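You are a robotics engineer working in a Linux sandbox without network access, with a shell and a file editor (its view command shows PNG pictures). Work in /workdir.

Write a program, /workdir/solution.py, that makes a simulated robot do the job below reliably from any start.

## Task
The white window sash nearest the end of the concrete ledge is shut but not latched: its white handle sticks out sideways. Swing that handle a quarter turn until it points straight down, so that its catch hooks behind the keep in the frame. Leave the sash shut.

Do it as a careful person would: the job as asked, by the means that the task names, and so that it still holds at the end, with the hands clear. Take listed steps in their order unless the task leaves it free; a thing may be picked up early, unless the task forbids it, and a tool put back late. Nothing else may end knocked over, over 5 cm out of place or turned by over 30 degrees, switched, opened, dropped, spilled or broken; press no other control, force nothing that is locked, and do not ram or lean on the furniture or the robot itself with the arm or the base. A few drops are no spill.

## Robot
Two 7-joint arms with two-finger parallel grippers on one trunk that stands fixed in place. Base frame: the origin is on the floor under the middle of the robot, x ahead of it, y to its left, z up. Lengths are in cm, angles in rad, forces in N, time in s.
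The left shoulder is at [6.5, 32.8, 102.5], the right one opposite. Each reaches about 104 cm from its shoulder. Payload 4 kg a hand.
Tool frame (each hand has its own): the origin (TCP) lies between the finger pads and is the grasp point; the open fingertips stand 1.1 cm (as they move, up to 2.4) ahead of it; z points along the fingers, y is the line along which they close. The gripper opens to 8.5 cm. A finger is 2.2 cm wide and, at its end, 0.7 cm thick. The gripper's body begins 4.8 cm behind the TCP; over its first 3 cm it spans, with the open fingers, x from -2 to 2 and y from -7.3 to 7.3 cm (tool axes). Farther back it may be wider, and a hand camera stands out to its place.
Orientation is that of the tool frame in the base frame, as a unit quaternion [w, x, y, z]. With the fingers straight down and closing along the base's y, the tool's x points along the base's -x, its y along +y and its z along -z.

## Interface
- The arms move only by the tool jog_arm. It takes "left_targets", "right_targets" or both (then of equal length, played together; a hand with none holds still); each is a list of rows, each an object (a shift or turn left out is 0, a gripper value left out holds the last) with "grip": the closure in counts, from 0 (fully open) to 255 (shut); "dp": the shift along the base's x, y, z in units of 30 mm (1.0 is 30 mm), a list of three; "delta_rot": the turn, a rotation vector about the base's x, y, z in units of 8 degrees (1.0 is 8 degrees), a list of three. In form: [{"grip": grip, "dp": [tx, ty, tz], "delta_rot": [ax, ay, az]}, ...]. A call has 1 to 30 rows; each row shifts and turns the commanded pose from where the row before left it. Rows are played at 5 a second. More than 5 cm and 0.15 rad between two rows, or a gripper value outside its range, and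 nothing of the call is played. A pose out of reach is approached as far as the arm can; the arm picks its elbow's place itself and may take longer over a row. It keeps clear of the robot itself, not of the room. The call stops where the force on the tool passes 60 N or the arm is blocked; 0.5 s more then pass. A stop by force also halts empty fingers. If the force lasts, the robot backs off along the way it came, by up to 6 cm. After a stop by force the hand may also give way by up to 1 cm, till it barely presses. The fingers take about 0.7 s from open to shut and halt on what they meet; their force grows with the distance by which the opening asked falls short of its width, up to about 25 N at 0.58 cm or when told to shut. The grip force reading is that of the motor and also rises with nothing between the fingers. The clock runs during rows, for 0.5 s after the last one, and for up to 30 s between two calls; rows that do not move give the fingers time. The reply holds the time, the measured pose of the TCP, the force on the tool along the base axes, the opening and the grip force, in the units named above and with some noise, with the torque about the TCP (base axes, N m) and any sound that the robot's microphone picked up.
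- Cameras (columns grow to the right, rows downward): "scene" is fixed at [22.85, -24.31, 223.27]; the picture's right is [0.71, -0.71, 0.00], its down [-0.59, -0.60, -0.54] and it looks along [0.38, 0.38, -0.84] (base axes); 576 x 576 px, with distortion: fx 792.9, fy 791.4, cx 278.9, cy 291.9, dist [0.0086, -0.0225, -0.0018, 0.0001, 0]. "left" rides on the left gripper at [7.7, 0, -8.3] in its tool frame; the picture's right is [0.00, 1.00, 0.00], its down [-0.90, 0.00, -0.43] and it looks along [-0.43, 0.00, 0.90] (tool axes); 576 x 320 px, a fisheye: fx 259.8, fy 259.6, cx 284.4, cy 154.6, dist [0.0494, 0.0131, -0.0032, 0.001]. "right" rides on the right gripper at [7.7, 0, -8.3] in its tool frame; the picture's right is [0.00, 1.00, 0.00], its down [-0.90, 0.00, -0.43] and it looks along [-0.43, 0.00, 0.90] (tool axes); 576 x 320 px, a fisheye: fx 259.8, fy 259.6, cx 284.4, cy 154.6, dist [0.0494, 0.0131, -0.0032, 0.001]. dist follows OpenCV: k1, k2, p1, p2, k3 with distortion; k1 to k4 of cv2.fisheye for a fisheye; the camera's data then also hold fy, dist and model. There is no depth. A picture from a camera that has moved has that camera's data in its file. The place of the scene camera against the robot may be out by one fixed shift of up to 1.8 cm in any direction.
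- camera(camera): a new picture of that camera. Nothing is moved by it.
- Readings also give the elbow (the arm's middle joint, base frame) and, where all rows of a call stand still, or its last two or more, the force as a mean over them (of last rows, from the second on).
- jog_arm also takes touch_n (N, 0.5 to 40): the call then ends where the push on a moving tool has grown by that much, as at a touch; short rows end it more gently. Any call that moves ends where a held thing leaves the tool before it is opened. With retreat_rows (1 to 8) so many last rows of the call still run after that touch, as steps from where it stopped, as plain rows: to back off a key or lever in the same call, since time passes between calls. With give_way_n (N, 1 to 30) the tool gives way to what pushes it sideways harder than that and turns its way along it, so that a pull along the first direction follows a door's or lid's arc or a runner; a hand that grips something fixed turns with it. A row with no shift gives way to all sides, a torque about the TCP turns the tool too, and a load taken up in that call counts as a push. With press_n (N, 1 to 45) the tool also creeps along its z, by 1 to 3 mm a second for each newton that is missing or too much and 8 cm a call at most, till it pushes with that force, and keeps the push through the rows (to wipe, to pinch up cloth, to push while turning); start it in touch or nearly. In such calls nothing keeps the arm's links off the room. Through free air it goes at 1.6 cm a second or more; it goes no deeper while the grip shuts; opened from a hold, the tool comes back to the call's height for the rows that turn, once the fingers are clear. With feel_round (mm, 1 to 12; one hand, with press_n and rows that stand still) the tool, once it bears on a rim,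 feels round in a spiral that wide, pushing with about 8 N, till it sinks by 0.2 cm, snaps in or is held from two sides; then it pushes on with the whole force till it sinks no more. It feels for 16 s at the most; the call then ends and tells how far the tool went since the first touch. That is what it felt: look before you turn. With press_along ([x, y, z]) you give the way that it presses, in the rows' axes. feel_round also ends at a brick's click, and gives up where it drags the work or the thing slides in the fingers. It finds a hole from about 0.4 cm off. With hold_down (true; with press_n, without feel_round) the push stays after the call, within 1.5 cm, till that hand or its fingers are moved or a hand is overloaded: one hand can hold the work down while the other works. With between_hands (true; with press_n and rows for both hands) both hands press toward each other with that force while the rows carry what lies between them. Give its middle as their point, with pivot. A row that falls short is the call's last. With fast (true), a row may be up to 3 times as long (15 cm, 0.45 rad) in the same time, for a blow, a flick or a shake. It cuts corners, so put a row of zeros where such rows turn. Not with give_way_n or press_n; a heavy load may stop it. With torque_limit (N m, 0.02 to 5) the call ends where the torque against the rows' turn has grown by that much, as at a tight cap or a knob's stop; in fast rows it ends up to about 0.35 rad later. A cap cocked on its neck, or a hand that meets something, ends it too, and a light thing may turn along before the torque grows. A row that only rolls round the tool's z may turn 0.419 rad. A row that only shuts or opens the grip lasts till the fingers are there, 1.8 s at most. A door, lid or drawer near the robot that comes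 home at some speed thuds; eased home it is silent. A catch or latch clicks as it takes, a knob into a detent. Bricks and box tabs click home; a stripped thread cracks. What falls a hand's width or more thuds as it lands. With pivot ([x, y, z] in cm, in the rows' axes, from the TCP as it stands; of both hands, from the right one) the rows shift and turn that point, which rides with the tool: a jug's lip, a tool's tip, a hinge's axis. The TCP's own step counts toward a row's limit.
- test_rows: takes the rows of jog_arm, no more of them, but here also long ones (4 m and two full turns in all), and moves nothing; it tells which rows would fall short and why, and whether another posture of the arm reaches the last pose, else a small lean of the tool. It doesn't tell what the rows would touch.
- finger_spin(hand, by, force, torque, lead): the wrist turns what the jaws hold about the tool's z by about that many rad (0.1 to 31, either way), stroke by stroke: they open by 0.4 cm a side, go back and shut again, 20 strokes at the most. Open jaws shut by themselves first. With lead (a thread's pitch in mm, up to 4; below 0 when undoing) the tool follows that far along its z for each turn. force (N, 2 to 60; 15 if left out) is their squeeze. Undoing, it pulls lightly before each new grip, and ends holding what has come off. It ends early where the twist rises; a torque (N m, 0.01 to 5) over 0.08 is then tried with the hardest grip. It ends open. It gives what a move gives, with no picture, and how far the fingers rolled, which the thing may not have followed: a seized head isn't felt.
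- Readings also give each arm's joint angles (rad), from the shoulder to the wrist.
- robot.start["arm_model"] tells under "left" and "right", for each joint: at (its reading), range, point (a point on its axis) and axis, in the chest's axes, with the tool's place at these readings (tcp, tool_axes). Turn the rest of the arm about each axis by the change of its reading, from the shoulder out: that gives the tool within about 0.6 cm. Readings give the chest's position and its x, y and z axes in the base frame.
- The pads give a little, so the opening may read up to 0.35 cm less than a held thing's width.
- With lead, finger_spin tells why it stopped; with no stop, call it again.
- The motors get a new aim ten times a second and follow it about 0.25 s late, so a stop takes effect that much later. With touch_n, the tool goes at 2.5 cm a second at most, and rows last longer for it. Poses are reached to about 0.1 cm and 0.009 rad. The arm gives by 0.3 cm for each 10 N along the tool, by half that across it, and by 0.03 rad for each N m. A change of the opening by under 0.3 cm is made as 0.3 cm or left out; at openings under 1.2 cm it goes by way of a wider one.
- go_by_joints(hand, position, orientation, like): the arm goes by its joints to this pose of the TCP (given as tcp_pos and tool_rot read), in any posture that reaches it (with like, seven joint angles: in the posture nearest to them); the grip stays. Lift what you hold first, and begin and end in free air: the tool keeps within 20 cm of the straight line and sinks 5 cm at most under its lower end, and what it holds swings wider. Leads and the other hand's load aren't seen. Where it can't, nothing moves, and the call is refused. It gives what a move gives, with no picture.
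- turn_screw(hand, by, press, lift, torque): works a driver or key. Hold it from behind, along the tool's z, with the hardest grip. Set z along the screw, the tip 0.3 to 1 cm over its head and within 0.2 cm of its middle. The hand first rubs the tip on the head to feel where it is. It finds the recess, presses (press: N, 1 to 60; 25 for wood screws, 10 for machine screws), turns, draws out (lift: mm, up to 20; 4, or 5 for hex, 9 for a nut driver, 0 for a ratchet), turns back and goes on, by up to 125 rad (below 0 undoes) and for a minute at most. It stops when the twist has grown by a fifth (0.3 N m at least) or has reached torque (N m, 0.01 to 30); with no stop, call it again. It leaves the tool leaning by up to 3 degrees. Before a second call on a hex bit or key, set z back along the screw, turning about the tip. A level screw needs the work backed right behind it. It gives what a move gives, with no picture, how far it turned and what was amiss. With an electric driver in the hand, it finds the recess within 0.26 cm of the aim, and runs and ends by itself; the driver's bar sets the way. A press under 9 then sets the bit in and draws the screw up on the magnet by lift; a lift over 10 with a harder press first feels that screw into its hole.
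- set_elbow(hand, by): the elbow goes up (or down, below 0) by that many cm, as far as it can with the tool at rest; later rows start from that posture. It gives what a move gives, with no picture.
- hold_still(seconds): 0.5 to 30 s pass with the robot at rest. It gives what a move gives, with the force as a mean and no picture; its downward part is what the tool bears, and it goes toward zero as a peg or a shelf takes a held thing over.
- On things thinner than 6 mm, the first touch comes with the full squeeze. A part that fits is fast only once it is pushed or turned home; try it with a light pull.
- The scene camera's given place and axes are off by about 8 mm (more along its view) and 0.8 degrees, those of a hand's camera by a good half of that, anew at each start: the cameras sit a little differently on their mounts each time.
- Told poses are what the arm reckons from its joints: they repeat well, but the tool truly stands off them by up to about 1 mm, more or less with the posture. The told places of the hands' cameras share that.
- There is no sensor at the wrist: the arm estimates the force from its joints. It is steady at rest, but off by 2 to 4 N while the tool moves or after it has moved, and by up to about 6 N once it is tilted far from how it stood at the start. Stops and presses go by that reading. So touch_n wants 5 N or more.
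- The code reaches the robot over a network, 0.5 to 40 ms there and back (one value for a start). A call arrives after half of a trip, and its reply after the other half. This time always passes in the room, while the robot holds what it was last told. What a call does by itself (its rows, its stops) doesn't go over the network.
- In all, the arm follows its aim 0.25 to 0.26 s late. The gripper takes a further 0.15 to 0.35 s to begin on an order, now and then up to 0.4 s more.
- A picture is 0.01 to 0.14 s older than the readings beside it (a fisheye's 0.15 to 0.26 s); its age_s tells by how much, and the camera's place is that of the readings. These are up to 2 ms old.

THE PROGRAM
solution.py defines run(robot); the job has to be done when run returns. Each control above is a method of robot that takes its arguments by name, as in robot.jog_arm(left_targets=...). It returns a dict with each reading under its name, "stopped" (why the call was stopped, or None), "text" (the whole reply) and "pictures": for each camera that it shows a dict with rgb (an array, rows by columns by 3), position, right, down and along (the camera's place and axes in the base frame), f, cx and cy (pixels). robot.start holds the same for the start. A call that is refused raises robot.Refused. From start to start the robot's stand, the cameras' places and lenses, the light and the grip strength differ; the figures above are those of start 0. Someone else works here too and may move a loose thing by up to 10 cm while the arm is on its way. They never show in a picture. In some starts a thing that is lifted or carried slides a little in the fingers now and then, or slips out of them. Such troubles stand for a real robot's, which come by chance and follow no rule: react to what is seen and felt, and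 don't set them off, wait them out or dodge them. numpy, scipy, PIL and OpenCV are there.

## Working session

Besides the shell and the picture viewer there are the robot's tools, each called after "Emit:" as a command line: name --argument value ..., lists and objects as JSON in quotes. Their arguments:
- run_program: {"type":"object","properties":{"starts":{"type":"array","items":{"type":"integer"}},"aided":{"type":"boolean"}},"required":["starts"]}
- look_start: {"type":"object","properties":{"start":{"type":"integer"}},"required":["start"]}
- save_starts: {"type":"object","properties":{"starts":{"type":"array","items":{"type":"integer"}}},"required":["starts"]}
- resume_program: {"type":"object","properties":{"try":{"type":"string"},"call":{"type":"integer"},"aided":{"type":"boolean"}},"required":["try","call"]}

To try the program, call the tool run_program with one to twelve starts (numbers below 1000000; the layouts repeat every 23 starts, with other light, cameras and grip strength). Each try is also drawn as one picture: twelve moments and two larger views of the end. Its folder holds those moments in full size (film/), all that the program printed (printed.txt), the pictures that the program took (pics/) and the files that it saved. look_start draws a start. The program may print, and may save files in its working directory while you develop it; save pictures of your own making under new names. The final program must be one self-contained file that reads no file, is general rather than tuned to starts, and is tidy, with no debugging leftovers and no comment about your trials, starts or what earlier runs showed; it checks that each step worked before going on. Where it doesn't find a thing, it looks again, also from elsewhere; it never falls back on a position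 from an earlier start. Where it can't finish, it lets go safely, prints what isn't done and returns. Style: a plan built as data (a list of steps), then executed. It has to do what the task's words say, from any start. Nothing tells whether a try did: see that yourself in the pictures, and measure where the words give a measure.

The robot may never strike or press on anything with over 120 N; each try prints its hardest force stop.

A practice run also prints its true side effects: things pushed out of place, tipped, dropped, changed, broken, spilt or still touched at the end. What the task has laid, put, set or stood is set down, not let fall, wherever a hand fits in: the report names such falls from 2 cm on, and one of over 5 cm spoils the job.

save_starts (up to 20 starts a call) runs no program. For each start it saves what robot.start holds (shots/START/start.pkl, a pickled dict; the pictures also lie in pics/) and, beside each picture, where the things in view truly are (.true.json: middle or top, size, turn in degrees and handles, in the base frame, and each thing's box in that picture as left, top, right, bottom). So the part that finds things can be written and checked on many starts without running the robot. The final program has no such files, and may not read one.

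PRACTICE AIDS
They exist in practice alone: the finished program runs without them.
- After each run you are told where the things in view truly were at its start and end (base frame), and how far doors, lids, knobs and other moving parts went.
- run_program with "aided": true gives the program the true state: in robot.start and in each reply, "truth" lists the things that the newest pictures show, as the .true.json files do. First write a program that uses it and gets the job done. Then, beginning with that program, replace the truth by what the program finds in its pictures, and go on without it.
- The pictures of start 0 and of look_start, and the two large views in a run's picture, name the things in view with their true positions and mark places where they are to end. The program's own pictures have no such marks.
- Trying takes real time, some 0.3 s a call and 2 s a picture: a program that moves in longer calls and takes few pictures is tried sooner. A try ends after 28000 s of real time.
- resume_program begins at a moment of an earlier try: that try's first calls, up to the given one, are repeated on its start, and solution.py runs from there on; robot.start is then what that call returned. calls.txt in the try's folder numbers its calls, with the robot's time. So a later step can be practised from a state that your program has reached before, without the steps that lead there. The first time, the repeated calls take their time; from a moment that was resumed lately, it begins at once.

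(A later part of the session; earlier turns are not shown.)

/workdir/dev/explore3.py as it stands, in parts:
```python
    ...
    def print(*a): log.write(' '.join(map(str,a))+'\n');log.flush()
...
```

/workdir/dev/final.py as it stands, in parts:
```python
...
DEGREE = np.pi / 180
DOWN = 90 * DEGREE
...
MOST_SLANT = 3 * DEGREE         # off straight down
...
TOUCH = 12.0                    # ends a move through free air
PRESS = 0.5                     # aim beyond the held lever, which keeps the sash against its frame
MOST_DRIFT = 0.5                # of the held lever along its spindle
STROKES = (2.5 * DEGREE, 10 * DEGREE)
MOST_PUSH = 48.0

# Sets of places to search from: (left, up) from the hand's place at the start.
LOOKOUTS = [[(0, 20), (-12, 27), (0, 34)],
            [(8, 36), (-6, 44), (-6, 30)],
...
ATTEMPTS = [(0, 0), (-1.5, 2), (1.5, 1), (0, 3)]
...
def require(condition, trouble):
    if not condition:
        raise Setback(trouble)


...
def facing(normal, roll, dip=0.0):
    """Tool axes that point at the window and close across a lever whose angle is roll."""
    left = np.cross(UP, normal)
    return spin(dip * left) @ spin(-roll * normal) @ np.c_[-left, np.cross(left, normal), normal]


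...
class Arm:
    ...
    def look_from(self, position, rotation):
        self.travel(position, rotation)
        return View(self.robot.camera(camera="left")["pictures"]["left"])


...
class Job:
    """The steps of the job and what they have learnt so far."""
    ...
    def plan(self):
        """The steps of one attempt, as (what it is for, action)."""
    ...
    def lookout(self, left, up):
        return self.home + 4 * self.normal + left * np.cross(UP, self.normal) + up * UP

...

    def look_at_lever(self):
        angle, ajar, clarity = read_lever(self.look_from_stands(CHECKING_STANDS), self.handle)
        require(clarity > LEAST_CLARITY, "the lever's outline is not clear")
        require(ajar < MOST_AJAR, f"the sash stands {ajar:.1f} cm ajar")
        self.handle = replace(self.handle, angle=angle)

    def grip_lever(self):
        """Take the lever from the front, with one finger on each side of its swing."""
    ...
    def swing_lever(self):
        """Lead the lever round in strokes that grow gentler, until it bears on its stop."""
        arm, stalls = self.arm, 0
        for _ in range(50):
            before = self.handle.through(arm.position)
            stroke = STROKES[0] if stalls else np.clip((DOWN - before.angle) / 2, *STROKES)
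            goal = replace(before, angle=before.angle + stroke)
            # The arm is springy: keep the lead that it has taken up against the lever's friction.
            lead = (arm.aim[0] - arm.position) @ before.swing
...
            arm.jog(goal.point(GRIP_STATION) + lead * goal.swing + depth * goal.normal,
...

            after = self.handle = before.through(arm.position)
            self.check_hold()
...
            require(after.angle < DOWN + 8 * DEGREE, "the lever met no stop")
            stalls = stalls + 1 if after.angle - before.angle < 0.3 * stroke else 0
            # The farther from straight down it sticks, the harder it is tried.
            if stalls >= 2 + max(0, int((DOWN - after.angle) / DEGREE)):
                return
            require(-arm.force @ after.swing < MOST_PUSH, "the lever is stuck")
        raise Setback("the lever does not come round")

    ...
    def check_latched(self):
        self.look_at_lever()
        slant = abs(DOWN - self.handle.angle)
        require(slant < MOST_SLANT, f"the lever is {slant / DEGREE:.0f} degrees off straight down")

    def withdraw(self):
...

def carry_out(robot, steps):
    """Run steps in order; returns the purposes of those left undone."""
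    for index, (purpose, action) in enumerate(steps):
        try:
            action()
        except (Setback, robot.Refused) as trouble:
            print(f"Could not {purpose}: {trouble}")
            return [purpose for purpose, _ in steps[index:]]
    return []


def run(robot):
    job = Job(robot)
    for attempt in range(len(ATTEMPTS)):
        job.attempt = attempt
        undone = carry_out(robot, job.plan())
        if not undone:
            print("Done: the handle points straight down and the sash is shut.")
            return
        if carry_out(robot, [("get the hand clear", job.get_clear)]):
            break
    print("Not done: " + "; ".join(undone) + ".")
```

Emit:
run_program --starts '[1,6,43]' --aided true

```text
start 1: the program ran to its end; ended at 243 s after 68 calls; force stops 0; side effects: none; picture: runs/016_start1/film.png
truly, at the start (base frame, cm): left window handle middle [78.2, 3.4, 138.8], turned to 90.0 degrees (shut 0.0, open 90.0)
truly, at the end (base frame, cm): left window handle middle [75.2, 0.5, 134.7], turned to 0.0 degrees (shut 0.0, open 90.0)
truly, parts that move: left window handle turns from 0 (shut) to 90 (open) degrees: 90 at the start, -0 to 90 on the way, 0 at the end; right window handle turns from 0 (shut) to 90 (open) degrees: 0 at the start, 0 to 0 on the way, 0 at the end; left window sash turns from 0 (shut) to 80 (open) degrees: 0 at the start, 0 to 0 on the way, 0 at the end
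mode 2
Could not grip the lever: injected reach
Done: the handle points straight down and the sash is shut.

start 6: the program ran to its end; ended at 261 s after 68 calls; force stops 0; side effects: none; picture: runs/016_start6/film.png
truly, at the start (base frame, cm): left window handle middle [71.1, -3.6, 138.8], turned to 90.0 degrees (shut 0.0, open 90.0)
truly, at the end (base frame, cm): left window handle middle [68.2, -6.6, 134.7], turned to 0.0 degrees (shut 0.0, open 90.0)
truly, parts that move: left window handle turns from 0 (shut) to 90 (open) degrees: 90 at the start, -0 to 90 on the way, 0 at the end; right window handle turns from 0 (shut) to 90 (open) degrees: 0 at the start, 0 to 0 on the way, 0 at the end; left window sash turns from 0 (shut) to 80 (open) degrees: 0 at the start, 0 to 0.1 on the way, 0 at the end
mode 0
Could not measure the handle: the move ended early (stopped in row 12 (left hand): the force on the tool changed by as much as was asked; the commanded pose now lies on the row's line, as far along as the tool got)
Could not measure the handle: the close views do not agree on the lever
Done: the handle points straight down and the sash is shut.

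start 43: the program ran to its end; ended at 276 s after 66 calls; force stops 0; side effects: none; picture: runs/016_start43/film.png
truly, at the start (base frame, cm): left window handle middle [74.7, -0.1, 138.8], turned to 90.0 degrees (shut 0.0, open 90.0)
truly, at the end (base frame, cm): left window handle middle [74.7, -0.1, 138.8], turned to 90.0 degrees (shut 0.0, open 90.0)
truly, parts that move: left window handle turns from 0 (shut) to 90 (open) degrees: 90 at the start, 90 to 90 on the way, 90 at the end; right window handle turns from 0 (shut) to 90 (open) degrees: 0 at the start, 0 to 0 on the way, 0 at the end; left window sash turns from 0 (shut) to 80 (open) degrees: 0 at the start, 0 to 0 on the way, 0 at the end
mode 1
Could not grip the lever: the fingers do not hold the lever
Could not grip the lever: the fingers do not hold the lever
Could not grip the lever: the fingers do not hold the lever
Could not grip the lever: the fingers do not hold the lever
Not done: grip the lever; swing the lever down; let go of the lever; confirm that the sash is latched; withdraw the hand.
```

```bash
cd /workdir && for d in runs/016*; do echo $d; grep '##' $d/log.txt | sed 's/array//g; s/##//' | cut -c1-120; done; grep -l heard runs/016*/log.txt; grep -B1 -A2 "as much as" runs/016_start6/log.txt | sed 's/stopped in.*tool got/STOP/' | cut -c1-150; tail -12 runs/016_start6/log.txt | cut -c1-130
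```

```text
runs/016_start1
 search_lever (([ 0.78, -0.38,  0.73]), 'contrast 2.106', 'az 0.40') 0.3s
 search_lever (([1.08, 0.57, 0.41]), 'contrast 2.073', 'az 0.40') 0.3s
 search_lever (([-0.53, -2.42,  1.23]), 'contrast 1.313', 'az 0.40') 0.3s
 fit_handle (([ 0.01,  0.32, -0.13]), 'ang 0.0 misfit 0.75', ([0.16, 0.14, 0.24]), ([-0.13,  0.23, -0.3 ])) 0.2s
 read_lever ang -0.5 ajar 0.60 clarity 3.55 0.6s
 read_lever ang 90.0 ajar 0.65 clarity 3.64 0.7s
runs/016_start43
 search_lever (([ 0.22, -1.4 ,  0.74]), 'contrast 1.618', 'az 0.60') 0.3s
 fit_handle (([ 0.21,  0.22, -0.22]), 'ang 0.0 misfit 0.72', ([0.05, 0.25, 0.14]), ([-0.18,  0.06, -0.29])) 0.2s
 read_lever ang 0.5 ajar -0.90 clarity 3.33 0.6s
 read_lever ang 0.5 ajar -0.85 clarity 3.13 0.6s
 read_lever ang 0.5 ajar -0.95 clarity 2.75 0.7s
runs/016_start6
 search_lever (([0.18, 0.72, 0.32]), 'contrast 1.712', 'az 0.50') 0.3s
 search_lever (([-0.06, -0.21,  0.42]), 'contrast 1.750', 'az 0.30') 0.3s
 fit_handle (([-1.74,  6.61,  4.41]), 'ang 0.0 misfit 8.81', ([ 0.57, -3.47, 10.97]), ([ 0.03, -0.21, -3.53])) 0.7s
 search_lever (([0.16, 0.85, 0.3 ]), 'contrast 1.341', 'az 0.10') 0.3s
 fit_handle (([ 0.04,  0.28, -0.16]), 'ang 0.0 misfit 0.61', ([-0.05,  0.09, -0.17]), ([-0.1 , -0.  , -0.53])) 0.2s
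 read_lever ang 90.0 ajar 0.35 clarity 3.60 0.6s
## search_lever (array([0.18, 0.72, 0.32]), 'contrast 1.712', 'az 0.50') 0.3s
44.7 STOP"]
63.7 None [  6.64 -49.55  -5.96] F [0.99 2.12 0.6 ] w 8.51 [90.0] [ 1.5 -1.3  0.6  2.1  0.8  0.6 -0.1] [  2.  73. 115.] []
71.9 None [ 14.67 -49.61  10.09] F [ 0.85  2.69 -2.2 ] w 8.51 [90.0] [ 1.7 -1.2  0.5  1.7  0.8  0.6 -0. ] [ 11.  72. 117.] []
213.5 None [ 0.18 -3.91 -9.63] F [14.71 -2.4   0.4 ] w 1.65 [1.0] [ 0.9  0.4  0.7  1.7  0.8 -0.7 -1. ] [ 17.  20. 141.] []
216.0 None [ 0.01 -3.95 -9.65] F [17.18 -0.92 -1.8 ] w 1.65 [-0.0] [ 0.9  0.4  0.7  1.7  0.8 -0.7 -1. ] [ 17.  20. 141.] []
218.5 None [ 0.01 -3.94 -9.65] F [21.43  2.33 -1.8 ] w 1.65 [-0.0] [ 0.9  0.4  0.7  1.7  0.8 -0.7 -0.9] [ 16.  20. 141.] []
221.0 None [ 0.01 -3.94 -9.65] F [25.53  4.45 -1.1 ] w 1.65 [-0.0] [ 0.9  0.4  0.7  1.7  0.8 -0.7 -0.9] [ 16.  20. 141.] []
223.2 None [ 0.01 -3.93 -9.65] F [ 0.42 -4.1  -0.7 ] w 1.65 [0.0] [ 0.9  0.4  0.7  1.7  0.8 -0.7 -0.9] [ 16.  20. 141.] []
225.5 None [ 0.01 -3.93 -9.65] F [ 0.49  2.47 -2.  ] w 8.48 [0.0] [ 0.9  0.4  0.7  1.7  0.8 -0.7 -0.9] [ 16.  20. 141.] []
231.0 None [  0.05 -14.94  -9.8 ] F [-0.35  1.91 -1.7 ] w 8.48 [0.0] [ 0.9  0.1  0.7  2.   0.8 -0.7 -0.8] [ 10.  28. 144.] []
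235.0 None [  1.61 -14.93  -2.33] F [ 0.78  1.48 -2.2 ] w 8.48 [0.0] [ 0.9  0.1  0.7  1.8  1.2 -0.6 -1.2] [  9.  30. 144.] []
238.7 None [ -5.4  -14.89  -2.35] F [ 1.63  2.05 -1.2 ] w 8.48 [0.0] [ 1.   0.   0.6  1.8  1.  -0.4 -0.9] [  7.  33. 145.] []
245.7 None [  9.64 -14.97  -2.36] F [-0.35  1.63 -1.  ] w 8.48 [0.0] [ 0.6  0.2  0.7  1.6  1.2 -0.9 -1.3] [ 14.  28. 143.] []
## read_lever ang 90.0 ajar 0.35 clarity 3.60 0.6s
261.2 None [  6.75 -49.54  -6.01] F [ 0.85  3.82 -1.2 ] w 8.48 [0.0] [ 0.4 -0.4  1.   2.1  1.9 -1.2 -1.3] [-10.  41. 141.] []
```

```bash
cd /workdir && python - <<'EOF'
s=open('dev/final.py').read()
def rep(a,b):
    global s
    assert s.count(a)==1,(s.count(a),a)
    s=s.replace(a,b)
rep("PRESS = 0.5                     # aim beyond the held lever, which keeps the sash against its frame\n",
    "PRESS = 6.0                     # on the held lever, to keep the sash against its frame\nGIVE = 0.03                     # of the arm along the tool, for each newton\n")
rep("STROKES = (2.5 * DEGREE, 10 * DEGREE)\nMOST_PUSH = 48.0\n","STROKES = (2.5 * DEGREE, 10 * DEGREE)  # shortest and longest\nMOST_PUSH = 48.0                # along the swing\n")
rep('''        arm, stalls = self.arm, 0
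        for _ in range(50):
''','''        arm = self.arm
        tare, overreach, stalls = arm.force, 0.3, 0
        for _ in range(50):
''')
rep('''            depth = min((arm.position - before.root) @ before.normal, MOST_DRIFT) + PRESS
''','''            missing = PRESS + (arm.force - tare) @ before.normal
            overreach = np.clip(overreach + GIVE * missing, 0.2, 0.9)
            depth = min((arm.position - before.root) @ before.normal, MOST_DRIFT) + overreach
''')
rep('''            # The arm is springy: keep the lead that it has taken up against the lever's friction.
''','''            # The arm is springy: keep the lead that it has taken up against the lever's friction,
            # and aim so far beyond the lever that the sash is pressed shut.
''')
rep("require(-arm.force @ after.swing < MOST_PUSH","require((tare - arm.force) @ after.swing < MOST_PUSH")
rep('''    def look_at_lever(self):
''','''    def look_at_lever(self):
        """Note the lever's angle; returns how far the sash stands ajar."""
''')
rep('''        require(ajar < MOST_AJAR, f"the sash stands {ajar:.1f} cm ajar")
        self.handle = replace(self.handle, angle=angle)
''','''        self.handle = replace(self.handle, angle=angle)
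        return ajar
''')
rep('''        self.look_at_lever()
        slant = abs(DOWN - self.handle.angle)
        require(slant < MOST_SLANT, f"the lever is {slant / DEGREE:.0f} degrees off straight down")
''','''        ajar = self.look_at_lever()
        slant = abs(DOWN - self.handle.angle)
        require(slant < MOST_SLANT, f"the lever is {slant / DEGREE:.0f} degrees off straight down")
        require(ajar < MOST_AJAR, f"the sash stands {ajar:.1f} cm ajar")
''')
open('dev/final.py','w').write(s)
EOF
cat dev/final.py dev/tail.py > solution.py && python -c "import solution"; awk 'length>100{print FILENAME": "FNR": "length}' dev/final.py; python -m pyflakes dev/final.py 2>&1 | head; sed -n '1,60p;285,520p' dev/final.py
```

```text
dev/final.py: 28: 101
dev/final.py: 431: 102
dev/final.py: 467: 102
python3.13: No module named pyflakes
"""Latch a window sash: find its sideways handle, grip it and swing it straight down.

The left hand does the work and its camera does the seeing; the right arm stays still.
Lengths are in cm and forces in N. Angles are in rad, except in the tables of stands.
"""
from contextlib import suppress
from dataclasses import dataclass, field, replace

import cv2
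import numpy as np
from scipy.ndimage import gaussian_filter1d, map_coordinates
from scipy.optimize import least_squares
from scipy.spatial.transform import Rotation

UP = np.array([0.0, 0.0, 1.0])
DEGREE = np.pi / 180
DOWN = 90 * DEGREE

# The lever is a tapered rod that stands off the sash on a spindle.
LEVER_LENGTH = 12.0
ROOT_RADIUS, TIP_RADIUS = 0.98, 0.78
OVER_GLASS = 5.0                # from here to its tip the sideways lever lies before the pane
GRIP_STATION = 9.5              # where it is held, from the spindle
GRIP_WIDTHS = (1.0, 2.6)        # openings that mean it is between the pads

# Seeing.
EDGE_BLUR = 0.05
MOUNT_SPREAD = np.array([0.3, 0.3, 0.4, 0.007, 0.007, 0.007])  # camera's shift and turn on its mount
GRAIN = 0.02                    # of the pictures, in log brightness
LEAST_LIKENESS = 1.15           # the lever's contrast against the clutter around it
MOST_MISFIT = 2.5               # pixels
LEAST_CLARITY = 1.7             # of the lever's outline against other edges around the spindle
MOST_SLANT = 3 * DEGREE         # off straight down
MOST_AJAR = 1.5                 # as the camera tells it; the hand tells it more finely

# Moving.
POSTURE = np.array([1.2, -0.9, 0.85, 2.0, 0.0, 0.6, 0.6])  # leaves the wrist room for the swing
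ELBOW_DROP = 19.0               # below the tool
STAND_OFF = 11.0                # from the lever, for looking and before gripping
TOUCH = 12.0                    # ends a move through free air
PRESS = 6.0                     # on the held lever, to keep the sash against its frame
GIVE = 0.03                     # of the arm along the tool, for each newton
MOST_DRIFT = 0.5                # of the held lever along its spindle
STROKES = (2.5 * DEGREE, 10 * DEGREE)  # shortest and longest
MOST_PUSH = 48.0                # along the swing

# Sets of places to search from: (left, up) from the hand's place at the start.
LOOKOUTS = [[(0, 20), (-12, 27), (0, 34)],
            [(8, 36), (-6, 44), (-6, 30)],
            [(-12, 28), (-24, 34), (-16, 42)]]
# Stands before the spindle: (roll, dip in degrees; left, up). None is below the sideways lever,
# whose underside can be as dark as the pane. Rolls and dips bring out the camera's mounting error.
MEASURING_STANDS = [(90, -15, 4, 1), (90, 15, 9, 0), (0, 20, 8, 2), (0, 0, 8, 4)]
CHECKING_STANDS = [(90, 0, 0, -3), (90, 0, -7, -3), (90, 0, 8, -3)]
# One entry for each attempt: (left, up) by which its stands are moved.
ATTEMPTS = [(0, 0), (-1.5, 2), (1.5, 1), (0, 3)]


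class Setback(Exception):
    """A step did not have its effect."""
    Returns its angle, how far it has come toward the room, and how clearly it stands out.
    """
    stations = np.linspace(2.0, LEVER_LENGTH - 0.8, 30)
    offsets = np.arange(-2.5, 2.5, 0.04)
    ajar, aside = (grid.ravel() for grid in np.meshgrid(np.arange(-1.0, 4.0, 0.05),
                                                        np.arange(-0.4, 0.41, 0.05)))
    candidates = []
    for angle in np.arange(-10, 100, 0.5) * DEGREE:
        guess = replace(handle, angle=angle)
        moves = np.outer(aside, guess.swing) - np.outer(ajar, guess.normal)
        strength = np.zeros(len(moves))
        for view in views:
            edges = gaussian_filter1d(np.abs(edge_slopes(view, guess, stations, offsets)), 1.5)
            strength += np.interp(moves @ guess.across(view), offsets, edges.prod(axis=0) ** 0.25)
        candidates.append((strength.max(), angle, ajar[np.argmax(strength)]))
    strength, angle, gap = max(candidates)
    return angle, gap, strength / (np.median([candidate[0] for candidate in candidates]) + 1e-9)


# ---------------------------------------------------------------- moving

class Arm:
    """The left arm: its last readings and the pose that it was last told to take."""

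    def __init__(self, robot):
        self.robot = robot
        self.cramped = True     # whether it needs a fresh posture
        self.note(robot.start)

    def note(self, reading, aim=None):
        """Take in a reply; without an aim, the arm is taken to aim at where it is."""
        self.position = np.array(reading["left_tcp_pos"])
        self.rotation = Rotation.from_quat(np.roll(reading["left_tool_rot"], -1)).as_matrix()
        self.force = np.array(reading["left_contact_force"])
        self.width = reading["left_gripper_width"]
        self.joints = np.array(reading["left_joint angles"])
        self.elbow = np.array(reading["left_elbow"])
        self.aim = aim or (self.position, self.rotation)

    @staticmethod
    def rows(start, goal, least=1):
        """Equal rows that lead from one pose to another."""
        shift = goal[0] - start[0]
        turn = Rotation.from_matrix(goal[1] @ start[1].T).as_rotvec()
        count = int(np.ceil(max(least, np.linalg.norm(shift) / 4, np.linalg.norm(turn) / 0.13)))
        return count * [{"dp": (shift / count / 3).tolist(),
                         "delta_rot": (turn / count / (8 * DEGREE)).tolist()}]

    def check_reach(self, poses):
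        """Make sure that the tool can pass through these poses from where it is."""
        rows = [row for leg in zip([self.aim, *poses], poses) for row in self.rows(*leg)]
        if "fall short" in self.robot.test_rows(left_targets=rows)["text"]:
            self.cramped = True
            raise Setback("the way is out of reach in this posture")

    def jog(self, position, rotation, least_rows=1, **limits):
        """Move the aim straight to a pose and let the arm come to rest."""
        rows = self.rows(self.aim, (position, rotation), least_rows) + 2 * [{}]
        reply = self.robot.jog_arm(left_targets=rows, **limits)
        trouble = reply["stopped"]
        if "out of reach" in reply["text"]:
            trouble, self.cramped = "out of reach", True
        self.note(reply, None if trouble else (position, rotation))
        require(not trouble, f"the move ended early ({trouble})")

    def travel(self, position, rotation):
        """Go through free air, stopping at any touch."""
        self.jog(position, rotation, touch_n=TOUCH)
        require(np.linalg.norm(self.position - position) < 1.0, "the hand did not arrive")

    def take_posture(self, position, rotation):
        """Go to a pose by the joints and end with the elbow low and the wrist bent."""
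        like = POSTURE.copy()
        if self.joints[2] < 0:      # the same posture, with the shoulder wound the other way
            like[:3] = like[0] - np.pi, -like[1], like[2] - np.pi
        orientation = np.roll(Rotation.from_matrix(rotation).as_quat(), 1)
        self.note(self.robot.go_by_joints(hand="left", position=position.tolist(),
                                          orientation=orientation.tolist(), like=like.tolist()))
        require(np.linalg.norm(self.position - position) < 1.0, "the hand did not arrive")
        lift = float(position[2] - ELBOW_DROP - self.elbow[2])
        if abs(lift) > 2:
            self.note(self.robot.set_elbow(hand="left", by=lift))
        self.cramped = False

    def grip(self, closure):
        self.note(self.robot.jog_arm(left_targets=[{"grip": closure}]), self.aim)

    def look_from(self, position, rotation):
        self.travel(position, rotation)
        return View(self.robot.camera(camera="left")["pictures"]["left"])


# ---------------------------------------------------------------- the job

class Job:
    """The steps of the job and what they have learnt so far."""

    def __init__(self, robot):
        self.arm = Arm(robot)
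        self.room_views = [View(picture) for picture in robot.start["pictures"].values()]
        self.home = self.arm.position
        self.attempt = 0
        self.normal = None
        self.handle = None
        self.measured = False
        self.near_window = False
        self.at_lever = False

    def plan(self):
        """The steps of one attempt, as (what it is for, action)."""
        if self.measured:
            locate = [("see how the lever stands", self.look_at_lever)]
        else:
            locate = [("find the sideways handle", self.find_handle),
                      ("measure the handle", self.measure_handle)]
        return [("turn the hand toward the window", self.face_window),
                *locate,
                ("grip the lever", self.grip_lever),
                ("swing the lever down", self.swing_lever),
                ("let go of the lever", self.let_go),
                ("confirm that the sash is latched", self.check_latched),
                ("withdraw the hand", self.withdraw)]

    def lookout(self, left, up):
        return self.home + 4 * self.normal + left * np.cross(UP, self.normal) + up * UP

    def rest_pose(self):
        return self.lookout(*LOOKOUTS[0][0]), facing(self.normal, DOWN)

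    def look_from_stands(self, stands):
        handle, views = self.handle, []
        self.near_window = True
        for roll, dip, *place in stands:
            left, up = np.add(place, ATTEMPTS[self.attempt])
            offset = spin(dip * DEGREE * handle.left) @ (up * UP - STAND_OFF * handle.normal)
            views.append(self.arm.look_from(handle.root + left * handle.left + offset,
                                            facing(handle.normal, roll * DEGREE, dip * DEGREE)))
        return views

    def face_window(self):
        self.normal = wall_normal(self.room_views)
        if self.arm.cramped:
            self.arm.take_posture(*self.rest_pose())

    def find_handle(self):
        for index in np.roll(range(len(LOOKOUTS)), -self.attempt):
            views = [self.arm.look_from(self.lookout(*place), facing(self.normal, DOWN, -15 * DEGREE))
                     for place in LOOKOUTS[index]]
            self.room_views += views
            self.normal = wall_normal(self.room_views)
            self.handle, likeness = search_lever(views, self.normal)
            if likeness > LEAST_LIKENESS:
                return
        raise Setback("no lever shows against the panes")

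    def measure_handle(self):
        handle, misfit = fit_handle(self.look_from_stands(MEASURING_STANDS), self.handle)
        require(misfit < MOST_MISFIT and np.linalg.norm(handle.root - self.handle.root) < 5,
                "the close views do not agree on the lever")
        self.handle, self.measured = handle, True

    def look_at_lever(self):
        """Note the lever's angle; returns how far the sash stands ajar."""
        angle, ajar, clarity = read_lever(self.look_from_stands(CHECKING_STANDS), self.handle)
        require(clarity > LEAST_CLARITY, "the lever's outline is not clear")
        self.handle = replace(self.handle, angle=angle)
        return ajar

    def grip_lever(self):
        """Take the lever from the front, with one finger on each side of its swing."""
        arm, handle = self.arm, self.handle
        arc = [(replace(handle, angle=angle).point(GRIP_STATION), facing(handle.normal, angle))
               for angle in np.linspace(handle.angle, DOWN, 7)]
        position, rotation = arc[0]
        arm.travel(position - STAND_OFF * handle.normal, rotation)
        arm.check_reach(arc)
        self.at_lever = True
        arm.travel(position, rotation)
        arm.grip(255)
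        self.check_hold()

    def check_hold(self):
        require(GRIP_WIDTHS[0] < self.arm.width < GRIP_WIDTHS[1], "the fingers do not hold the lever")

    def swing_lever(self):
        """Lead the lever round in strokes that grow gentler, until it bears on its stop."""
        arm = self.arm
        tare, overreach, stalls = arm.force, 0.3, 0
        for _ in range(50):
            before = self.handle.through(arm.position)
            stroke = STROKES[0] if stalls else np.clip((DOWN - before.angle) / 2, *STROKES)
            goal = replace(before, angle=before.angle + stroke)
            # The arm is springy: keep the lead that it has taken up against the lever's friction,
            # and aim so far beyond the lever that the sash is pressed shut.
            lead = (arm.aim[0] - arm.position) @ before.swing
            missing = PRESS + (arm.force - tare) @ before.normal
            overreach = np.clip(overreach + GIVE * missing, 0.2, 0.9)
            depth = min((arm.position - before.root) @ before.normal, MOST_DRIFT) + overreach
            arm.jog(goal.point(GRIP_STATION) + lead * goal.swing + depth * goal.normal,
                    facing(goal.normal, min(goal.angle, DOWN)), least_rows=8)

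            after = self.handle = before.through(arm.position)
            self.check_hold()
            require((after.root - arm.position) @ after.normal < MOST_DRIFT, "the sash comes open")
            require(after.angle < DOWN + 8 * DEGREE, "the lever met no stop")
            stalls = stalls + 1 if after.angle - before.angle < 0.3 * stroke else 0
            # The farther from straight down it sticks, the harder it is tried.
            if stalls >= 2 + max(0, int((DOWN - after.angle) / DEGREE)):
                return
            require((tare - arm.force) @ after.swing < MOST_PUSH, "the lever is stuck")
        raise Setback("the lever does not come round")

    def let_go(self):
        """Ease off the push, open the fingers and draw them straight back from the lever."""
        if not self.at_lever:
            return
        arm, normal = self.arm, self.handle.normal
        lead = arm.aim[0] - arm.position
        with suppress(Setback):     # the fingers are to open in any case
            arm.jog(arm.position + 0.05 * lead + 0.5 * (lead @ normal) * normal, arm.rotation,
                    least_rows=6)
        arm.grip(0)
        require(arm.width > 7, "the fingers did not open")
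        gap = (self.handle.root - arm.position) @ normal
        arm.travel(arm.position - (STAND_OFF - gap) * normal, arm.rotation)
        self.at_lever = False

    def check_latched(self):
        ajar = self.look_at_lever()
        slant = abs(DOWN - self.handle.angle)
        require(slant < MOST_SLANT, f"the lever is {slant / DEGREE:.0f} degrees off straight down")
        require(ajar < MOST_AJAR, f"the sash stands {ajar:.1f} cm ajar")

    def withdraw(self):
        if self.near_window:
            self.arm.travel(*self.rest_pose())
```

Emit:
run_program --starts '[4,6,7,8,10,61]' --aided true

```text
start 4: the program ran to its end; ended at 146 s after 45 calls; force stops 0; side effects: none; picture: runs/017_start4/film.png
truly, at the start (base frame, cm): left window handle middle [78.2, 3.4, 138.8], turned to 90.0 degrees (shut 0.0, open 90.0)
truly, at the end (base frame, cm): left window handle middle [75.2, 0.5, 134.7], turned to 0.0 degrees (shut 0.0, open 90.0)
truly, parts that move: left window handle turns from 0 (shut) to 90 (open) degrees: 90 at the start, -0 to 90 on the way, 0 at the end; right window handle turns from 0 (shut) to 90 (open) degrees: 0 at the start, 0 to 0 on the way, 0 at the end; left window sash turns from 0 (shut) to 80 (open) degrees: 0 at the start, 0 to 0.1 on the way, 0 at the end
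Done: the handle points straight down and the sash is shut.

start 6: the program ran to its end; ended at 135 s after 44 calls; force stops 0; side effects: none; picture: runs/017_start6/film.png
truly, at the start (base frame, cm): left window handle middle [71.1, -3.6, 138.8], turned to 90.0 degrees (shut 0.0, open 90.0)
truly, at the end (base frame, cm): left window handle middle [68.2, -6.6, 134.7], turned to 0.0 degrees (shut 0.0, open 90.0)
truly, parts that move: left window handle turns from 0 (shut) to 90 (open) degrees: 90 at the start, -0 to 90 on the way, 0 at the end; right window handle turns from 0 (shut) to 90 (open) degrees: 0 at the start, 0 to 0 on the way, 0 at the end; left window sash turns from 0 (shut) to 80 (open) degrees: 0 at the start, 0 to 0 on the way, 0 at the end
Done: the handle points straight down and the sash is shut.

start 7: the program ran to its end; ended at 145 s after 45 calls; force stops 0; side effects: none; picture: runs/017_start7/film.png
truly, at the start (base frame, cm): left window handle middle [78.2, 3.4, 138.8], turned to 90.0 degrees (shut 0.0, open 90.0)
truly, at the end (base frame, cm): left window handle middle [75.2, 0.5, 134.7], turned to 0.0 degrees (shut 0.0, open 90.0)
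truly, parts that move: left window handle turns from 0 (shut) to 90 (open) degrees: 90 at the start, -0 to 90 on the way, 0 at the end; right window handle turns from 0 (shut) to 90 (open) degrees: 0 at the start, 0 to 0 on the way, 0 at the end; left window sash turns from 0 (shut) to 80 (open) degrees: 0 at the start, 0 to 0 on the way, 0 at the end
Done: the handle points straight down and the sash is shut.

start 8: the program ran to its end; ended at 138 s after 45 calls; force stops 0; side effects: none; picture: runs/017_start8/film.png
truly, at the start (base frame, cm): left window handle middle [74.7, -0.1, 138.8], turned to 90.0 degrees (shut 0.0, open 90.0)
truly, at the end (base frame, cm): left window handle middle [71.7, -3.1, 134.7], turned to 0.0 degrees (shut 0.0, open 90.0)
truly, parts that move: left window handle turns from 0 (shut) to 90 (open) degrees: 90 at the start, -0 to 90 on the way, 0 at the end; right window handle turns from 0 (shut) to 90 (open) degrees: 0 at the start, 0 to 0 on the way, 0 at the end; left window sash turns from 0 (shut) to 80 (open) degrees: 0 at the start, 0 to 0 on the way, 0 at the end
Done: the handle points straight down and the sash is shut.

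start 10: the program ran to its end; ended at 137 s after 45 calls; force stops 0; side effects: none; picture: runs/017_start10/film.png
truly, at the start (base frame, cm): left window handle middle [74.7, -0.1, 138.8], turned to 90.0 degrees (shut 0.0, open 90.0)
truly, at the end (base frame, cm): left window handle middle [71.7, -3.1, 134.7], turned to 0.0 degrees (shut 0.0, open 90.0)
truly, parts that move: left window handle turns from 0 (shut) to 90 (open) degrees: 90 at the start, -0 to 90 on the way, 0 at the end; right window handle turns from 0 (shut) to 90 (open) degrees: 0 at the start, 0 to 0 on the way, 0 at the end; left window sash turns from 0 (shut) to 80 (open) degrees: 0 at the start, 0 to 0 on the way, 0 at the end
Done: the handle points straight down and the sash is shut.

start 61: the program ran to its end; ended at 134 s after 44 calls; force stops 0; side effects: none; picture: runs/017_start61/film.png
truly, at the start (base frame, cm): left window handle middle [74.7, -0.1, 138.8], turned to 90.0 degrees (shut 0.0, open 90.0)
truly, at the end (base frame, cm): left window handle middle [71.7, -3.1, 134.7], turned to 0.0 degrees (shut 0.0, open 90.0)
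truly, parts that move: left window handle turns from 0 (shut) to 90 (open) degrees: 90 at the start, -0 to 90 on the way, 0 at the end; right window handle turns from 0 (shut) to 90 (open) degrees: 0 at the start, 0 to 0 on the way, 0 at the end; left window sash turns from 0 (shut) to 80 (open) degrees: 0 at the start, 0 to 0.1 on the way, 0 at the end
Done: the handle points straight down and the sash is shut.
```

```bash
cd /workdir && for d in runs/017*; do echo $d $(grep '##' $d/log.txt | sed 's/array//g; s/##//'); done; grep -l heard runs/017*/log.txt; for s in 4 61; do cut -c1-78 runs/017_start$s/log.txt | tail -n +14 | head -21; echo; done
```

```text
runs/017_start10 search_lever (([-0.04, 1.6 , -0.06]), 'contrast 1.975', 'az -0.20') 0.3s fit_handle (([ 0.13, -0.07, 0.04]), 'ang 0.0 misfit 0.76', ([-0.4 , -0.12, -0.85]), ([ 0.07, -0.15, -0.08])) 0.3s read_lever ang 90.0 ajar 0.35 clarity 3.72 0.7s
runs/017_start4 search_lever (([-0.05, -0.22, 1.14]), 'contrast 2.129', 'az -0.20') 0.3s fit_handle (([ 0.05, 0.37, -0.14]), 'ang 0.0 misfit 0.67', ([-0.13, 0.4 , 0.44]), ([-0.21, 0.01, -0.18])) 0.3s read_lever ang 90.0 ajar 0.55 clarity 4.13 0.6s
runs/017_start6 search_lever (([0.2 , 0.72, 0.33]), 'contrast 1.795', 'az 0.50') 0.3s fit_handle (([-0.05, 0.21, -0.1 ]), 'ang 0.0 misfit 0.73', ([-0.03, 0.13, -0.2 ]), ([-0.11, -0.01, -0.59])) 0.2s read_lever ang 90.0 ajar 0.35 clarity 4.70 0.6s
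runs/017_start61 search_lever (([-0.76, -1.29, 0.35]), 'contrast 1.810', 'az 0.60') 0.3s fit_handle (([-0.07, 0.29, -0.25]), 'ang 0.0 misfit 0.79', ([-0.32, -0.01, 0.32]), ([-0. , -0.06, -0.27])) 0.3s read_lever ang 90.0 ajar 0.70 clarity 4.67 0.6s
runs/017_start7 search_lever (([ 0.91, -0.31, 0.36]), 'contrast 1.944', 'az -0.00') 0.3s fit_handle (([ 0.17, 0.27, -0.12]), 'ang 0.0 misfit 0.72', ([0.43, 0.12, 0.2 ]), ([-0.1 , 0.17, -0.15])) 0.2s read_lever ang 90.0 ajar 0.85 clarity 4.40 0.6s
runs/017_start8 search_lever (([ 0.78, 1.79, -0.07]), 'contrast 1.922', 'az 0.50') 0.3s fit_handle (([-0.06, 0.25, -0.09]), 'ang 0.0 misfit 1.07', ([ 0.32, 0.12, -0.68]), ([-0.09, 0.19, -0.29])) 0.2s read_lever ang 90.0 ajar 0.45 clarity 4.47 0.6s
66.0 None [ 9.5  -3.96 -0.26] F [-1.34  0.49 -3.2 ] w 8.52 [90.0] [-0.4  1.1 -
67.7 None [ 9.58 -4.    0.  ] F [-0.28  1.13 -0.2 ] w 1.64 [90.0] [-0.4  1.1 -
70.2 None [ 9.48 -3.96 -1.22] F [-0.57 -3.25  6.7 ] w 1.68 [82.6] [-0.4  1.1 -
72.8 None [ 9.25 -3.96 -2.5 ] F [ 1.48 -3.46  9.3 ] w 1.64 [74.9] [-0.4  1.1 -
75.3 None [ 8.76 -3.97 -3.87] F [ 5.44 -0.49 10.6 ] w 1.64 [66.2] [-0.4  1.1 -
77.8 None [ 8.02 -3.95 -5.23] F [ 4.31 -5.16 10.3 ] w 1.64 [57.0] [-0.5  1.1 -
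80.4 None [ 7.05 -3.95 -6.51] F [ 6.51 -5.09 11.1 ] w 1.64 [47.4] [-0.5  1.  -
82.9 None [ 5.88 -3.93 -7.56] F [ 8.56 -4.6  10.3 ] w 1.64 [37.9] [-0.5  0.9 -
85.4 None [ 4.6  -3.93 -8.41] F [ 8.91 -8.2   9.7 ] w 1.64 [28.7] [-0.5  0.9 -
88.0 None [ 3.14 -3.93 -9.07] F [11.31 -4.1   7.8 ] w 1.64 [19.0] [-0.4  0.8 -
90.5 None [ 1.69 -3.92 -9.45] F [12.02 -7.21  3.2 ] w 1.64 [10.2] [-0.4  0.7 -
93.0 None [ 0.93 -3.91 -9.57] F [12.16 -5.66  4.1 ] w 1.64 [5.6] [-0.4  0.7 -1
95.5 None [ 0.55 -3.9  -9.6 ] F [12.59 -3.25  4.7 ] w 1.64 [3.4] [-0.4  0.7 -1
98.1 None [ 0.12 -3.9  -9.62] F [13.29 -4.95  3.7 ] w 1.64 [0.9] [-0.4  0.7 -1
100.6 None [-0.02 -3.88 -9.63] F [14.5  -4.88  4.1 ] w 1.64 [-0.0] [-0.4  0.7 
103.1 None [-0.02 -3.88 -9.63] F [18.81 -3.68  3.7 ] w 1.64 [-0.0] [-0.4  0.7 
105.7 None [-0.02 -3.88 -9.63] F [22.56 -2.47  4.3 ] w 1.64 [-0.0] [-0.4  0.7 
107.8 None [-0.01 -3.87 -9.63] F [ 0.49 -5.87  1.7 ] w 1.64 [0.0] [-0.4  0.7 -
110.0 None [-0.04 -3.87 -9.66] F [-0.78 -0.49 -1.2 ] w 8.52 [0.0] [-0.4  0.7 -
115.5 None [  0.02 -14.94  -9.8 ] F [-0.07 -0.21 -1.4 ] w 8.52 [0.0] [-0.8  0.
119.0 None [  0.16 -14.99  -3.26] F [-1.27  3.25 -3.  ] w 8.52 [0.0] [-0.8  0.

57.5 None [ 9.45 -4.   -0.33] F [-7.71  1.2   2.8 ] w 8.53 [90.0] [ 2.7 -1.1  
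59.2 None [ 9.48 -4.07 -0.04] F [-7.64  1.98  5.9 ] w 1.65 [90.0] [ 2.7 -1.1  
61.8 None [ 9.42 -4.06 -1.16] F [-4.03 -5.59 12.4 ] w 1.67 [83.3] [ 2.7 -1.   
64.3 None [ 9.19 -4.02 -2.43] F [-1.98 -2.69 16.3 ] w 1.65 [75.6] [ 2.7 -1.   
66.8 None [ 8.68 -4.   -3.88] F [-0.57 -2.55 20.  ] w 1.65 [66.4] [ 2.6 -1.   
69.3 None [ 7.94 -4.04 -5.27] F [ 0.21 -4.6  18.7 ] w 1.65 [57.2] [ 2.6 -1.1  
71.8 None [ 6.95 -4.02 -6.55] F [ 2.05 -3.32 18.9 ] w 1.65 [47.3] [ 2.7 -1.1  
74.3 None [ 5.75 -4.01 -7.65] F [ 3.46 -3.04 17.3 ] w 1.65 [37.6] [ 2.7 -1.2  
76.8 None [ 4.42 -4.02 -8.51] F [ 5.37 -3.54 14.2 ] w 1.65 [28.2] [ 2.7 -1.2  
79.3 None [ 2.98 -4.03 -9.12] F [ 6.43 -5.44 13.4 ] w 1.65 [18.9] [ 2.7 -1.3  
81.8 None [ 1.48 -4.01 -9.51] F [ 6.01 -8.98 10.1 ] w 1.65 [9.6] [ 2.8 -1.3  1
84.3 None [ 0.73 -4.01 -9.59] F [ 5.09 -6.08  8.  ] w 1.65 [5.0] [ 2.8 -1.3  1
86.8 None [ 0.32 -4.01 -9.61] F [ 8.13 -5.3  10.5 ] w 1.65 [2.7] [ 2.8 -1.3  1
89.3 None [-0.06 -4.03 -9.64] F [ 8.34 -1.7   9.2 ] w 1.65 [0.3] [ 2.8 -1.3  1
91.8 None [-0.12 -4.02 -9.64] F [10.75 -2.69  8.3 ] w 1.65 [-0.0] [ 2.8 -1.3  
94.3 None [-0.12 -4.02 -9.65] F [14.28 -3.96  8.4 ] w 1.65 [-0.0] [ 2.8 -1.3  
96.4 None [-0.11 -4.02 -9.65] F [-4.67 -1.84  4.8 ] w 1.65 [-0.0] [ 2.8 -1.3  
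98.5 None [-0.11 -4.01 -9.66] F [-5.3   2.05  3.1 ] w 8.48 [0.0] [ 2.8 -1.3  1
103.9 None [ -0.17 -14.98  -9.82] F [-5.73  2.33  3.9 ] w 8.48 [0.0] [ 2.6 -1.
107.4 None [ -0.21 -14.96  -3.37] F [-6.36  0.57  2.9 ] w 8.48 [0.0] [ 2.6 -1.
111.1 None [ -7.13 -14.93  -3.38] F [-5.66  1.84  3.2 ] w 8.48 [0.0] [ 2.7 -1.
```

```bash
cd /workdir && python - <<'EOF'
s=open('dev/final.py').read()
def rep(a,b):
    global s
    assert s.count(a)==1,(s.count(a),a)
    s=s.replace(a,b)
rep("  # camera's shift and turn on its mount","  # hand camera's shift and turn")
rep('''        for index in np.roll(range(len(LOOKOUTS)), -self.attempt):
            views = [self.arm.look_from(self.lookout(*place), facing(self.normal, DOWN, -15 * DEGREE))
                     for place in LOOKOUTS[index]]
''','''        for index in np.roll(range(len(LOOKOUTS)), -self.attempt):
            rotation = facing(self.normal, DOWN, dip=-15 * DEGREE)
            views = [self.arm.look_from(self.lookout(*place), rotation)
                     for place in LOOKOUTS[index]]
''')
rep('"the fingers do not hold the lever"','"the lever is not in the grip"')
a=s.index("def carry_out")
s=s[:a]+'''def carry_out(robot, steps):
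    """Run steps in order; returns the purpose of the one that failed, or None."""
    for purpose, action in steps:
        try:
            action()
        except (Setback, robot.Refused) as trouble:
            print(f"Could not {purpose}: {trouble}")
            return purpose
    return None


def run(robot):
    job = Job(robot)
    for attempt in range(len(ATTEMPTS)):
        job.attempt = attempt
        failed = carry_out(robot, job.plan())
        if failed is None:
            print("Done: the handle points straight down and the sash is shut.")
            return
        if carry_out(robot, [("get the hand clear", job.get_clear)]):
            break
    print(f"Not done: latching the sash is unfinished, from the step to {failed} on.")
'''
open('dev/final.py','w').write(s)
EOF
cp dev/final.py solution.py && python -c "import solution"; awk 'length>100{print FILENAME": "FNR": "length}' solution.py; grep -nE "truth|open\(|pickle|trial|start [0-9]" solution.py; wc -l solution.py
```

```text
550 solution.py
```

Emit:
run_program --starts '[100,101,102,103,104,105,106,107,108,109,110,111]'

```text
start 100: the program ran to its end; ended at 134 s after 44 calls; force stops 0; side effects: none; picture: runs/018_start100/film.png
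truly, at the start (base frame, cm): left window handle middle [74.7, -0.1, 138.8], turned to 90.0 degrees (shut 0.0, open 90.0)
truly, at the end (base frame, cm): left window handle middle [71.7, -3.1, 134.7], turned to 0.0 degrees (shut 0.0, open 90.0)
truly, parts that move: left window handle turns from 0 (shut) to 90 (open) degrees: 90 at the start, -0 to 90 on the way, 0 at the end; right window handle turns from 0 (shut) to 90 (open) degrees: 0 at the start, 0 to 0 on the way, 0 at the end; left window sash turns from 0 (shut) to 80 (open) degrees: 0 at the start, 0 to 0.1 on the way, 0 at the end
Done: the handle points straight down and the sash is shut.

start 101: the program ran to its end; ended at 143 s after 44 calls; force stops 0; side effects: none; picture: runs/018_start101/film.png
truly, at the start (base frame, cm): left window handle middle [78.2, 3.4, 138.8], turned to 90.0 degrees (shut 0.0, open 90.0)
truly, at the end (base frame, cm): left window handle middle [75.2, 0.5, 134.7], turned to 0.0 degrees (shut 0.0, open 90.0)
truly, parts that move: left window handle turns from 0 (shut) to 90 (open) degrees: 90 at the start, -0 to 90 on the way, 0 at the end; right window handle turns from 0 (shut) to 90 (open) degrees: 0 at the start, 0 to 0 on the way, 0 at the end; left window sash turns from 0 (shut) to 80 (open) degrees: 0 at the start, 0 to 0 on the way, 0 at the end
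Done: the handle points straight down and the sash is shut.

start 102: the program ran to its end; ended at 138 s after 45 calls; force stops 0; side effects: none; picture: runs/018_start102/film.png
truly, at the start (base frame, cm): left window handle middle [74.7, -0.1, 138.8], turned to 90.0 degrees (shut 0.0, open 90.0)
truly, at the end (base frame, cm): left window handle middle [71.7, -3.1, 134.7], turned to 0.0 degrees (shut 0.0, open 90.0)
truly, parts that move: left window handle turns from 0 (shut) to 90 (open) degrees: 90 at the start, -0 to 90 on the way, 0 at the end; right window handle turns from 0 (shut) to 90 (open) degrees: 0 at the start, 0 to 0 on the way, 0 at the end; left window sash turns from 0 (shut) to 80 (open) degrees: 0 at the start, 0 to 0 on the way, 0 at the end
Done: the handle points straight down and the sash is shut.

start 103: the program ran to its end; ended at 146 s after 45 calls; force stops 0; side effects: none; picture: runs/018_start103/film.png
truly, at the start (base frame, cm): left window handle middle [78.2, 3.4, 138.8], turned to 90.0 degrees (shut 0.0, open 90.0)
truly, at the end (base frame, cm): left window handle middle [75.2, 0.5, 134.7], turned to 0.0 degrees (shut 0.0, open 90.0)
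truly, parts that move: left window handle turns from 0 (shut) to 90 (open) degrees: 90 at the start, -0 to 90 on the way, 0 at the end; right window handle turns from 0 (shut) to 90 (open) degrees: 0 at the start, 0 to 0 on the way, 0 at the end; left window sash turns from 0 (shut) to 80 (open) degrees: 0 at the start, 0 to 0.1 on the way, 0 at the end
Done: the handle points straight down and the sash is shut.

start 104: the program ran to its end; ended at 137 s after 45 calls; force stops 0; side effects: none; picture: runs/018_start104/film.png
truly, at the start (base frame, cm): left window handle middle [74.7, -0.1, 138.8], turned to 90.0 degrees (shut 0.0, open 90.0)
truly, at the end (base frame, cm): left window handle middle [71.7, -3.1, 134.7], turned to 0.0 degrees (shut 0.0, open 90.0)
truly, parts that move: left window handle turns from 0 (shut) to 90 (open) degrees: 90 at the start, -0 to 90 on the way, 0 at the end; right window handle turns from 0 (shut) to 90 (open) degrees: 0 at the start, 0 to 0 on the way, 0 at the end; left window sash turns from 0 (shut) to 80 (open) degrees: 0 at the start, 0 to 0 on the way, 0 at the end
Done: the handle points straight down and the sash is shut.

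start 105: the program ran to its end; ended at 146 s after 45 calls; force stops 0; side effects: none; picture: runs/018_start105/film.png
truly, at the start (base frame, cm): left window handle middle [78.2, 3.4, 138.8], turned to 90.0 degrees (shut 0.0, open 90.0)
truly, at the end (base frame, cm): left window handle middle [75.2, 0.5, 134.7], turned to 0.0 degrees (shut 0.0, open 90.0)
truly, parts that move: left window handle turns from 0 (shut) to 90 (open) degrees: 90 at the start, -0 to 90 on the way, 0 at the end; right window handle turns from 0 (shut) to 90 (open) degrees: 0 at the start, 0 to 0 on the way, 0 at the end; left window sash turns from 0 (shut) to 80 (open) degrees: 0 at the start, 0 to 0 on the way, 0 at the end
Done: the handle points straight down and the sash is shut.

start 106: the program ran to its end; ended at 135 s after 44 calls; force stops 0; side effects: none; picture: runs/018_start106/film.png
truly, at the start (base frame, cm): left window handle middle [74.7, -0.1, 138.8], turned to 90.0 degrees (shut 0.0, open 90.0)
truly, at the end (base frame, cm): left window handle middle [71.7, -3.1, 134.7], turned to 0.0 degrees (shut 0.0, open 90.0)
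truly, parts that move: left window handle turns from 0 (shut) to 90 (open) degrees: 90 at the start, -0 to 90 on the way, 0 at the end; right window handle turns from 0 (shut) to 90 (open) degrees: 0 at the start, 0 to 0 on the way, 0 at the end; left window sash turns from 0 (shut) to 80 (open) degrees: 0 at the start, 0 to 0 on the way, 0 at the end
Done: the handle points straight down and the sash is shut.

start 107: the program ran to its end; ended at 138 s after 46 calls; force stops 0; side effects: none; picture: runs/018_start107/film.png
truly, at the start (base frame, cm): left window handle middle [74.7, -0.1, 138.8], turned to 90.0 degrees (shut 0.0, open 90.0)
truly, at the end (base frame, cm): left window handle middle [71.7, -3.1, 134.7], turned to 0.0 degrees (shut 0.0, open 90.0)
truly, parts that move: left window handle turns from 0 (shut) to 90 (open) degrees: 90 at the start, -0 to 90 on the way, 0 at the end; right window handle turns from 0 (shut) to 90 (open) degrees: 0 at the start, 0 to 0 on the way, 0 at the end; left window sash turns from 0 (shut) to 80 (open) degrees: 0 at the start, 0 to 0 on the way, 0 at the end
Done: the handle points straight down and the sash is shut.

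start 108: the program ran to its end; ended at 137 s after 45 calls; force stops 0; side effects: none; picture: runs/018_start108/film.png
truly, at the start (base frame, cm): left window handle middle [74.7, -0.1, 138.8], turned to 90.0 degrees (shut 0.0, open 90.0)
truly, at the end (base frame, cm): left window handle middle [71.7, -3.1, 134.7], turned to 0.0 degrees (shut 0.0, open 90.0)
truly, parts that move: left window handle turns from 0 (shut) to 90 (open) degrees: 90 at the start, -0 to 90 on the way, 0 at the end; right window handle turns from 0 (shut) to 90 (open) degrees: 0 at the start, 0 to 0 on the way, 0 at the end; left window sash turns from 0 (shut) to 80 (open) degrees: 0 at the start, 0 to 0.1 on the way, 0 at the end
Done: the handle points straight down and the sash is shut.

start 109: the program ran to its end; ended at 135 s after 44 calls; force stops 0; side effects: none; picture: runs/018_start109/film.png
truly, at the start (base frame, cm): left window handle middle [74.7, -0.1, 138.8], turned to 90.0 degrees (shut 0.0, open 90.0)
truly, at the end (base frame, cm): left window handle middle [71.7, -3.1, 134.7], turned to 0.0 degrees (shut 0.0, open 90.0)
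truly, parts that move: left window handle turns from 0 (shut) to 90 (open) degrees: 90 at the start, -0 to 90 on the way, 0 at the end; right window handle turns from 0 (shut) to 90 (open) degrees: 0 at the start, 0 to 0 on the way, 0 at the end; left window sash turns from 0 (shut) to 80 (open) degrees: 0 at the start, 0 to 0 on the way, 0 at the end
Done: the handle points straight down and the sash is shut.

start 110: the program ran to its end; ended at 134 s after 44 calls; force stops 0; side effects: none; picture: runs/018_start110/film.png
truly, at the start (base frame, cm): left window handle middle [74.7, -0.1, 138.8], turned to 90.0 degrees (shut 0.0, open 90.0)
truly, at the end (base frame, cm): left window handle middle [71.7, -3.1, 134.7], turned to 0.0 degrees (shut 0.0, open 90.0)
truly, parts that move: left window handle turns from 0 (shut) to 90 (open) degrees: 90 at the start, -0 to 90 on the way, 0 at the end; right window handle turns from 0 (shut) to 90 (open) degrees: 0 at the start, 0 to 0 on the way, 0 at the end; left window sash turns from 0 (shut) to 80 (open) degrees: 0 at the start, 0 to 0 on the way, 0 at the end
Done: the handle points straight down and the sash is shut.

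start 111: the program ran to its end; ended at 135 s after 44 calls; force stops 0; side effects: none; picture: runs/018_start111/film.png
truly, at the start (base frame, cm): left window handle middle [74.7, -0.1, 138.8], turned to 90.0 degrees (shut 0.0, open 90.0)
truly, at the end (base frame, cm): left window handle middle [71.7, -3.1, 134.7], turned to 0.0 degrees (shut 0.0, open 90.0)
truly, parts that move: left window handle turns from 0 (shut) to 90 (open) degrees: 90 at the start, -0 to 90 on the way, 0 at the end; right window handle turns from 0 (shut) to 90 (open) degrees: 0 at the start, 0 to 0 on the way, 0 at the end; left window sash turns from 0 (shut) to 80 (open) degrees: 0 at the start, 0 to 0 on the way, 0 at the end
Done: the handle points straight down and the sash is shut.
```

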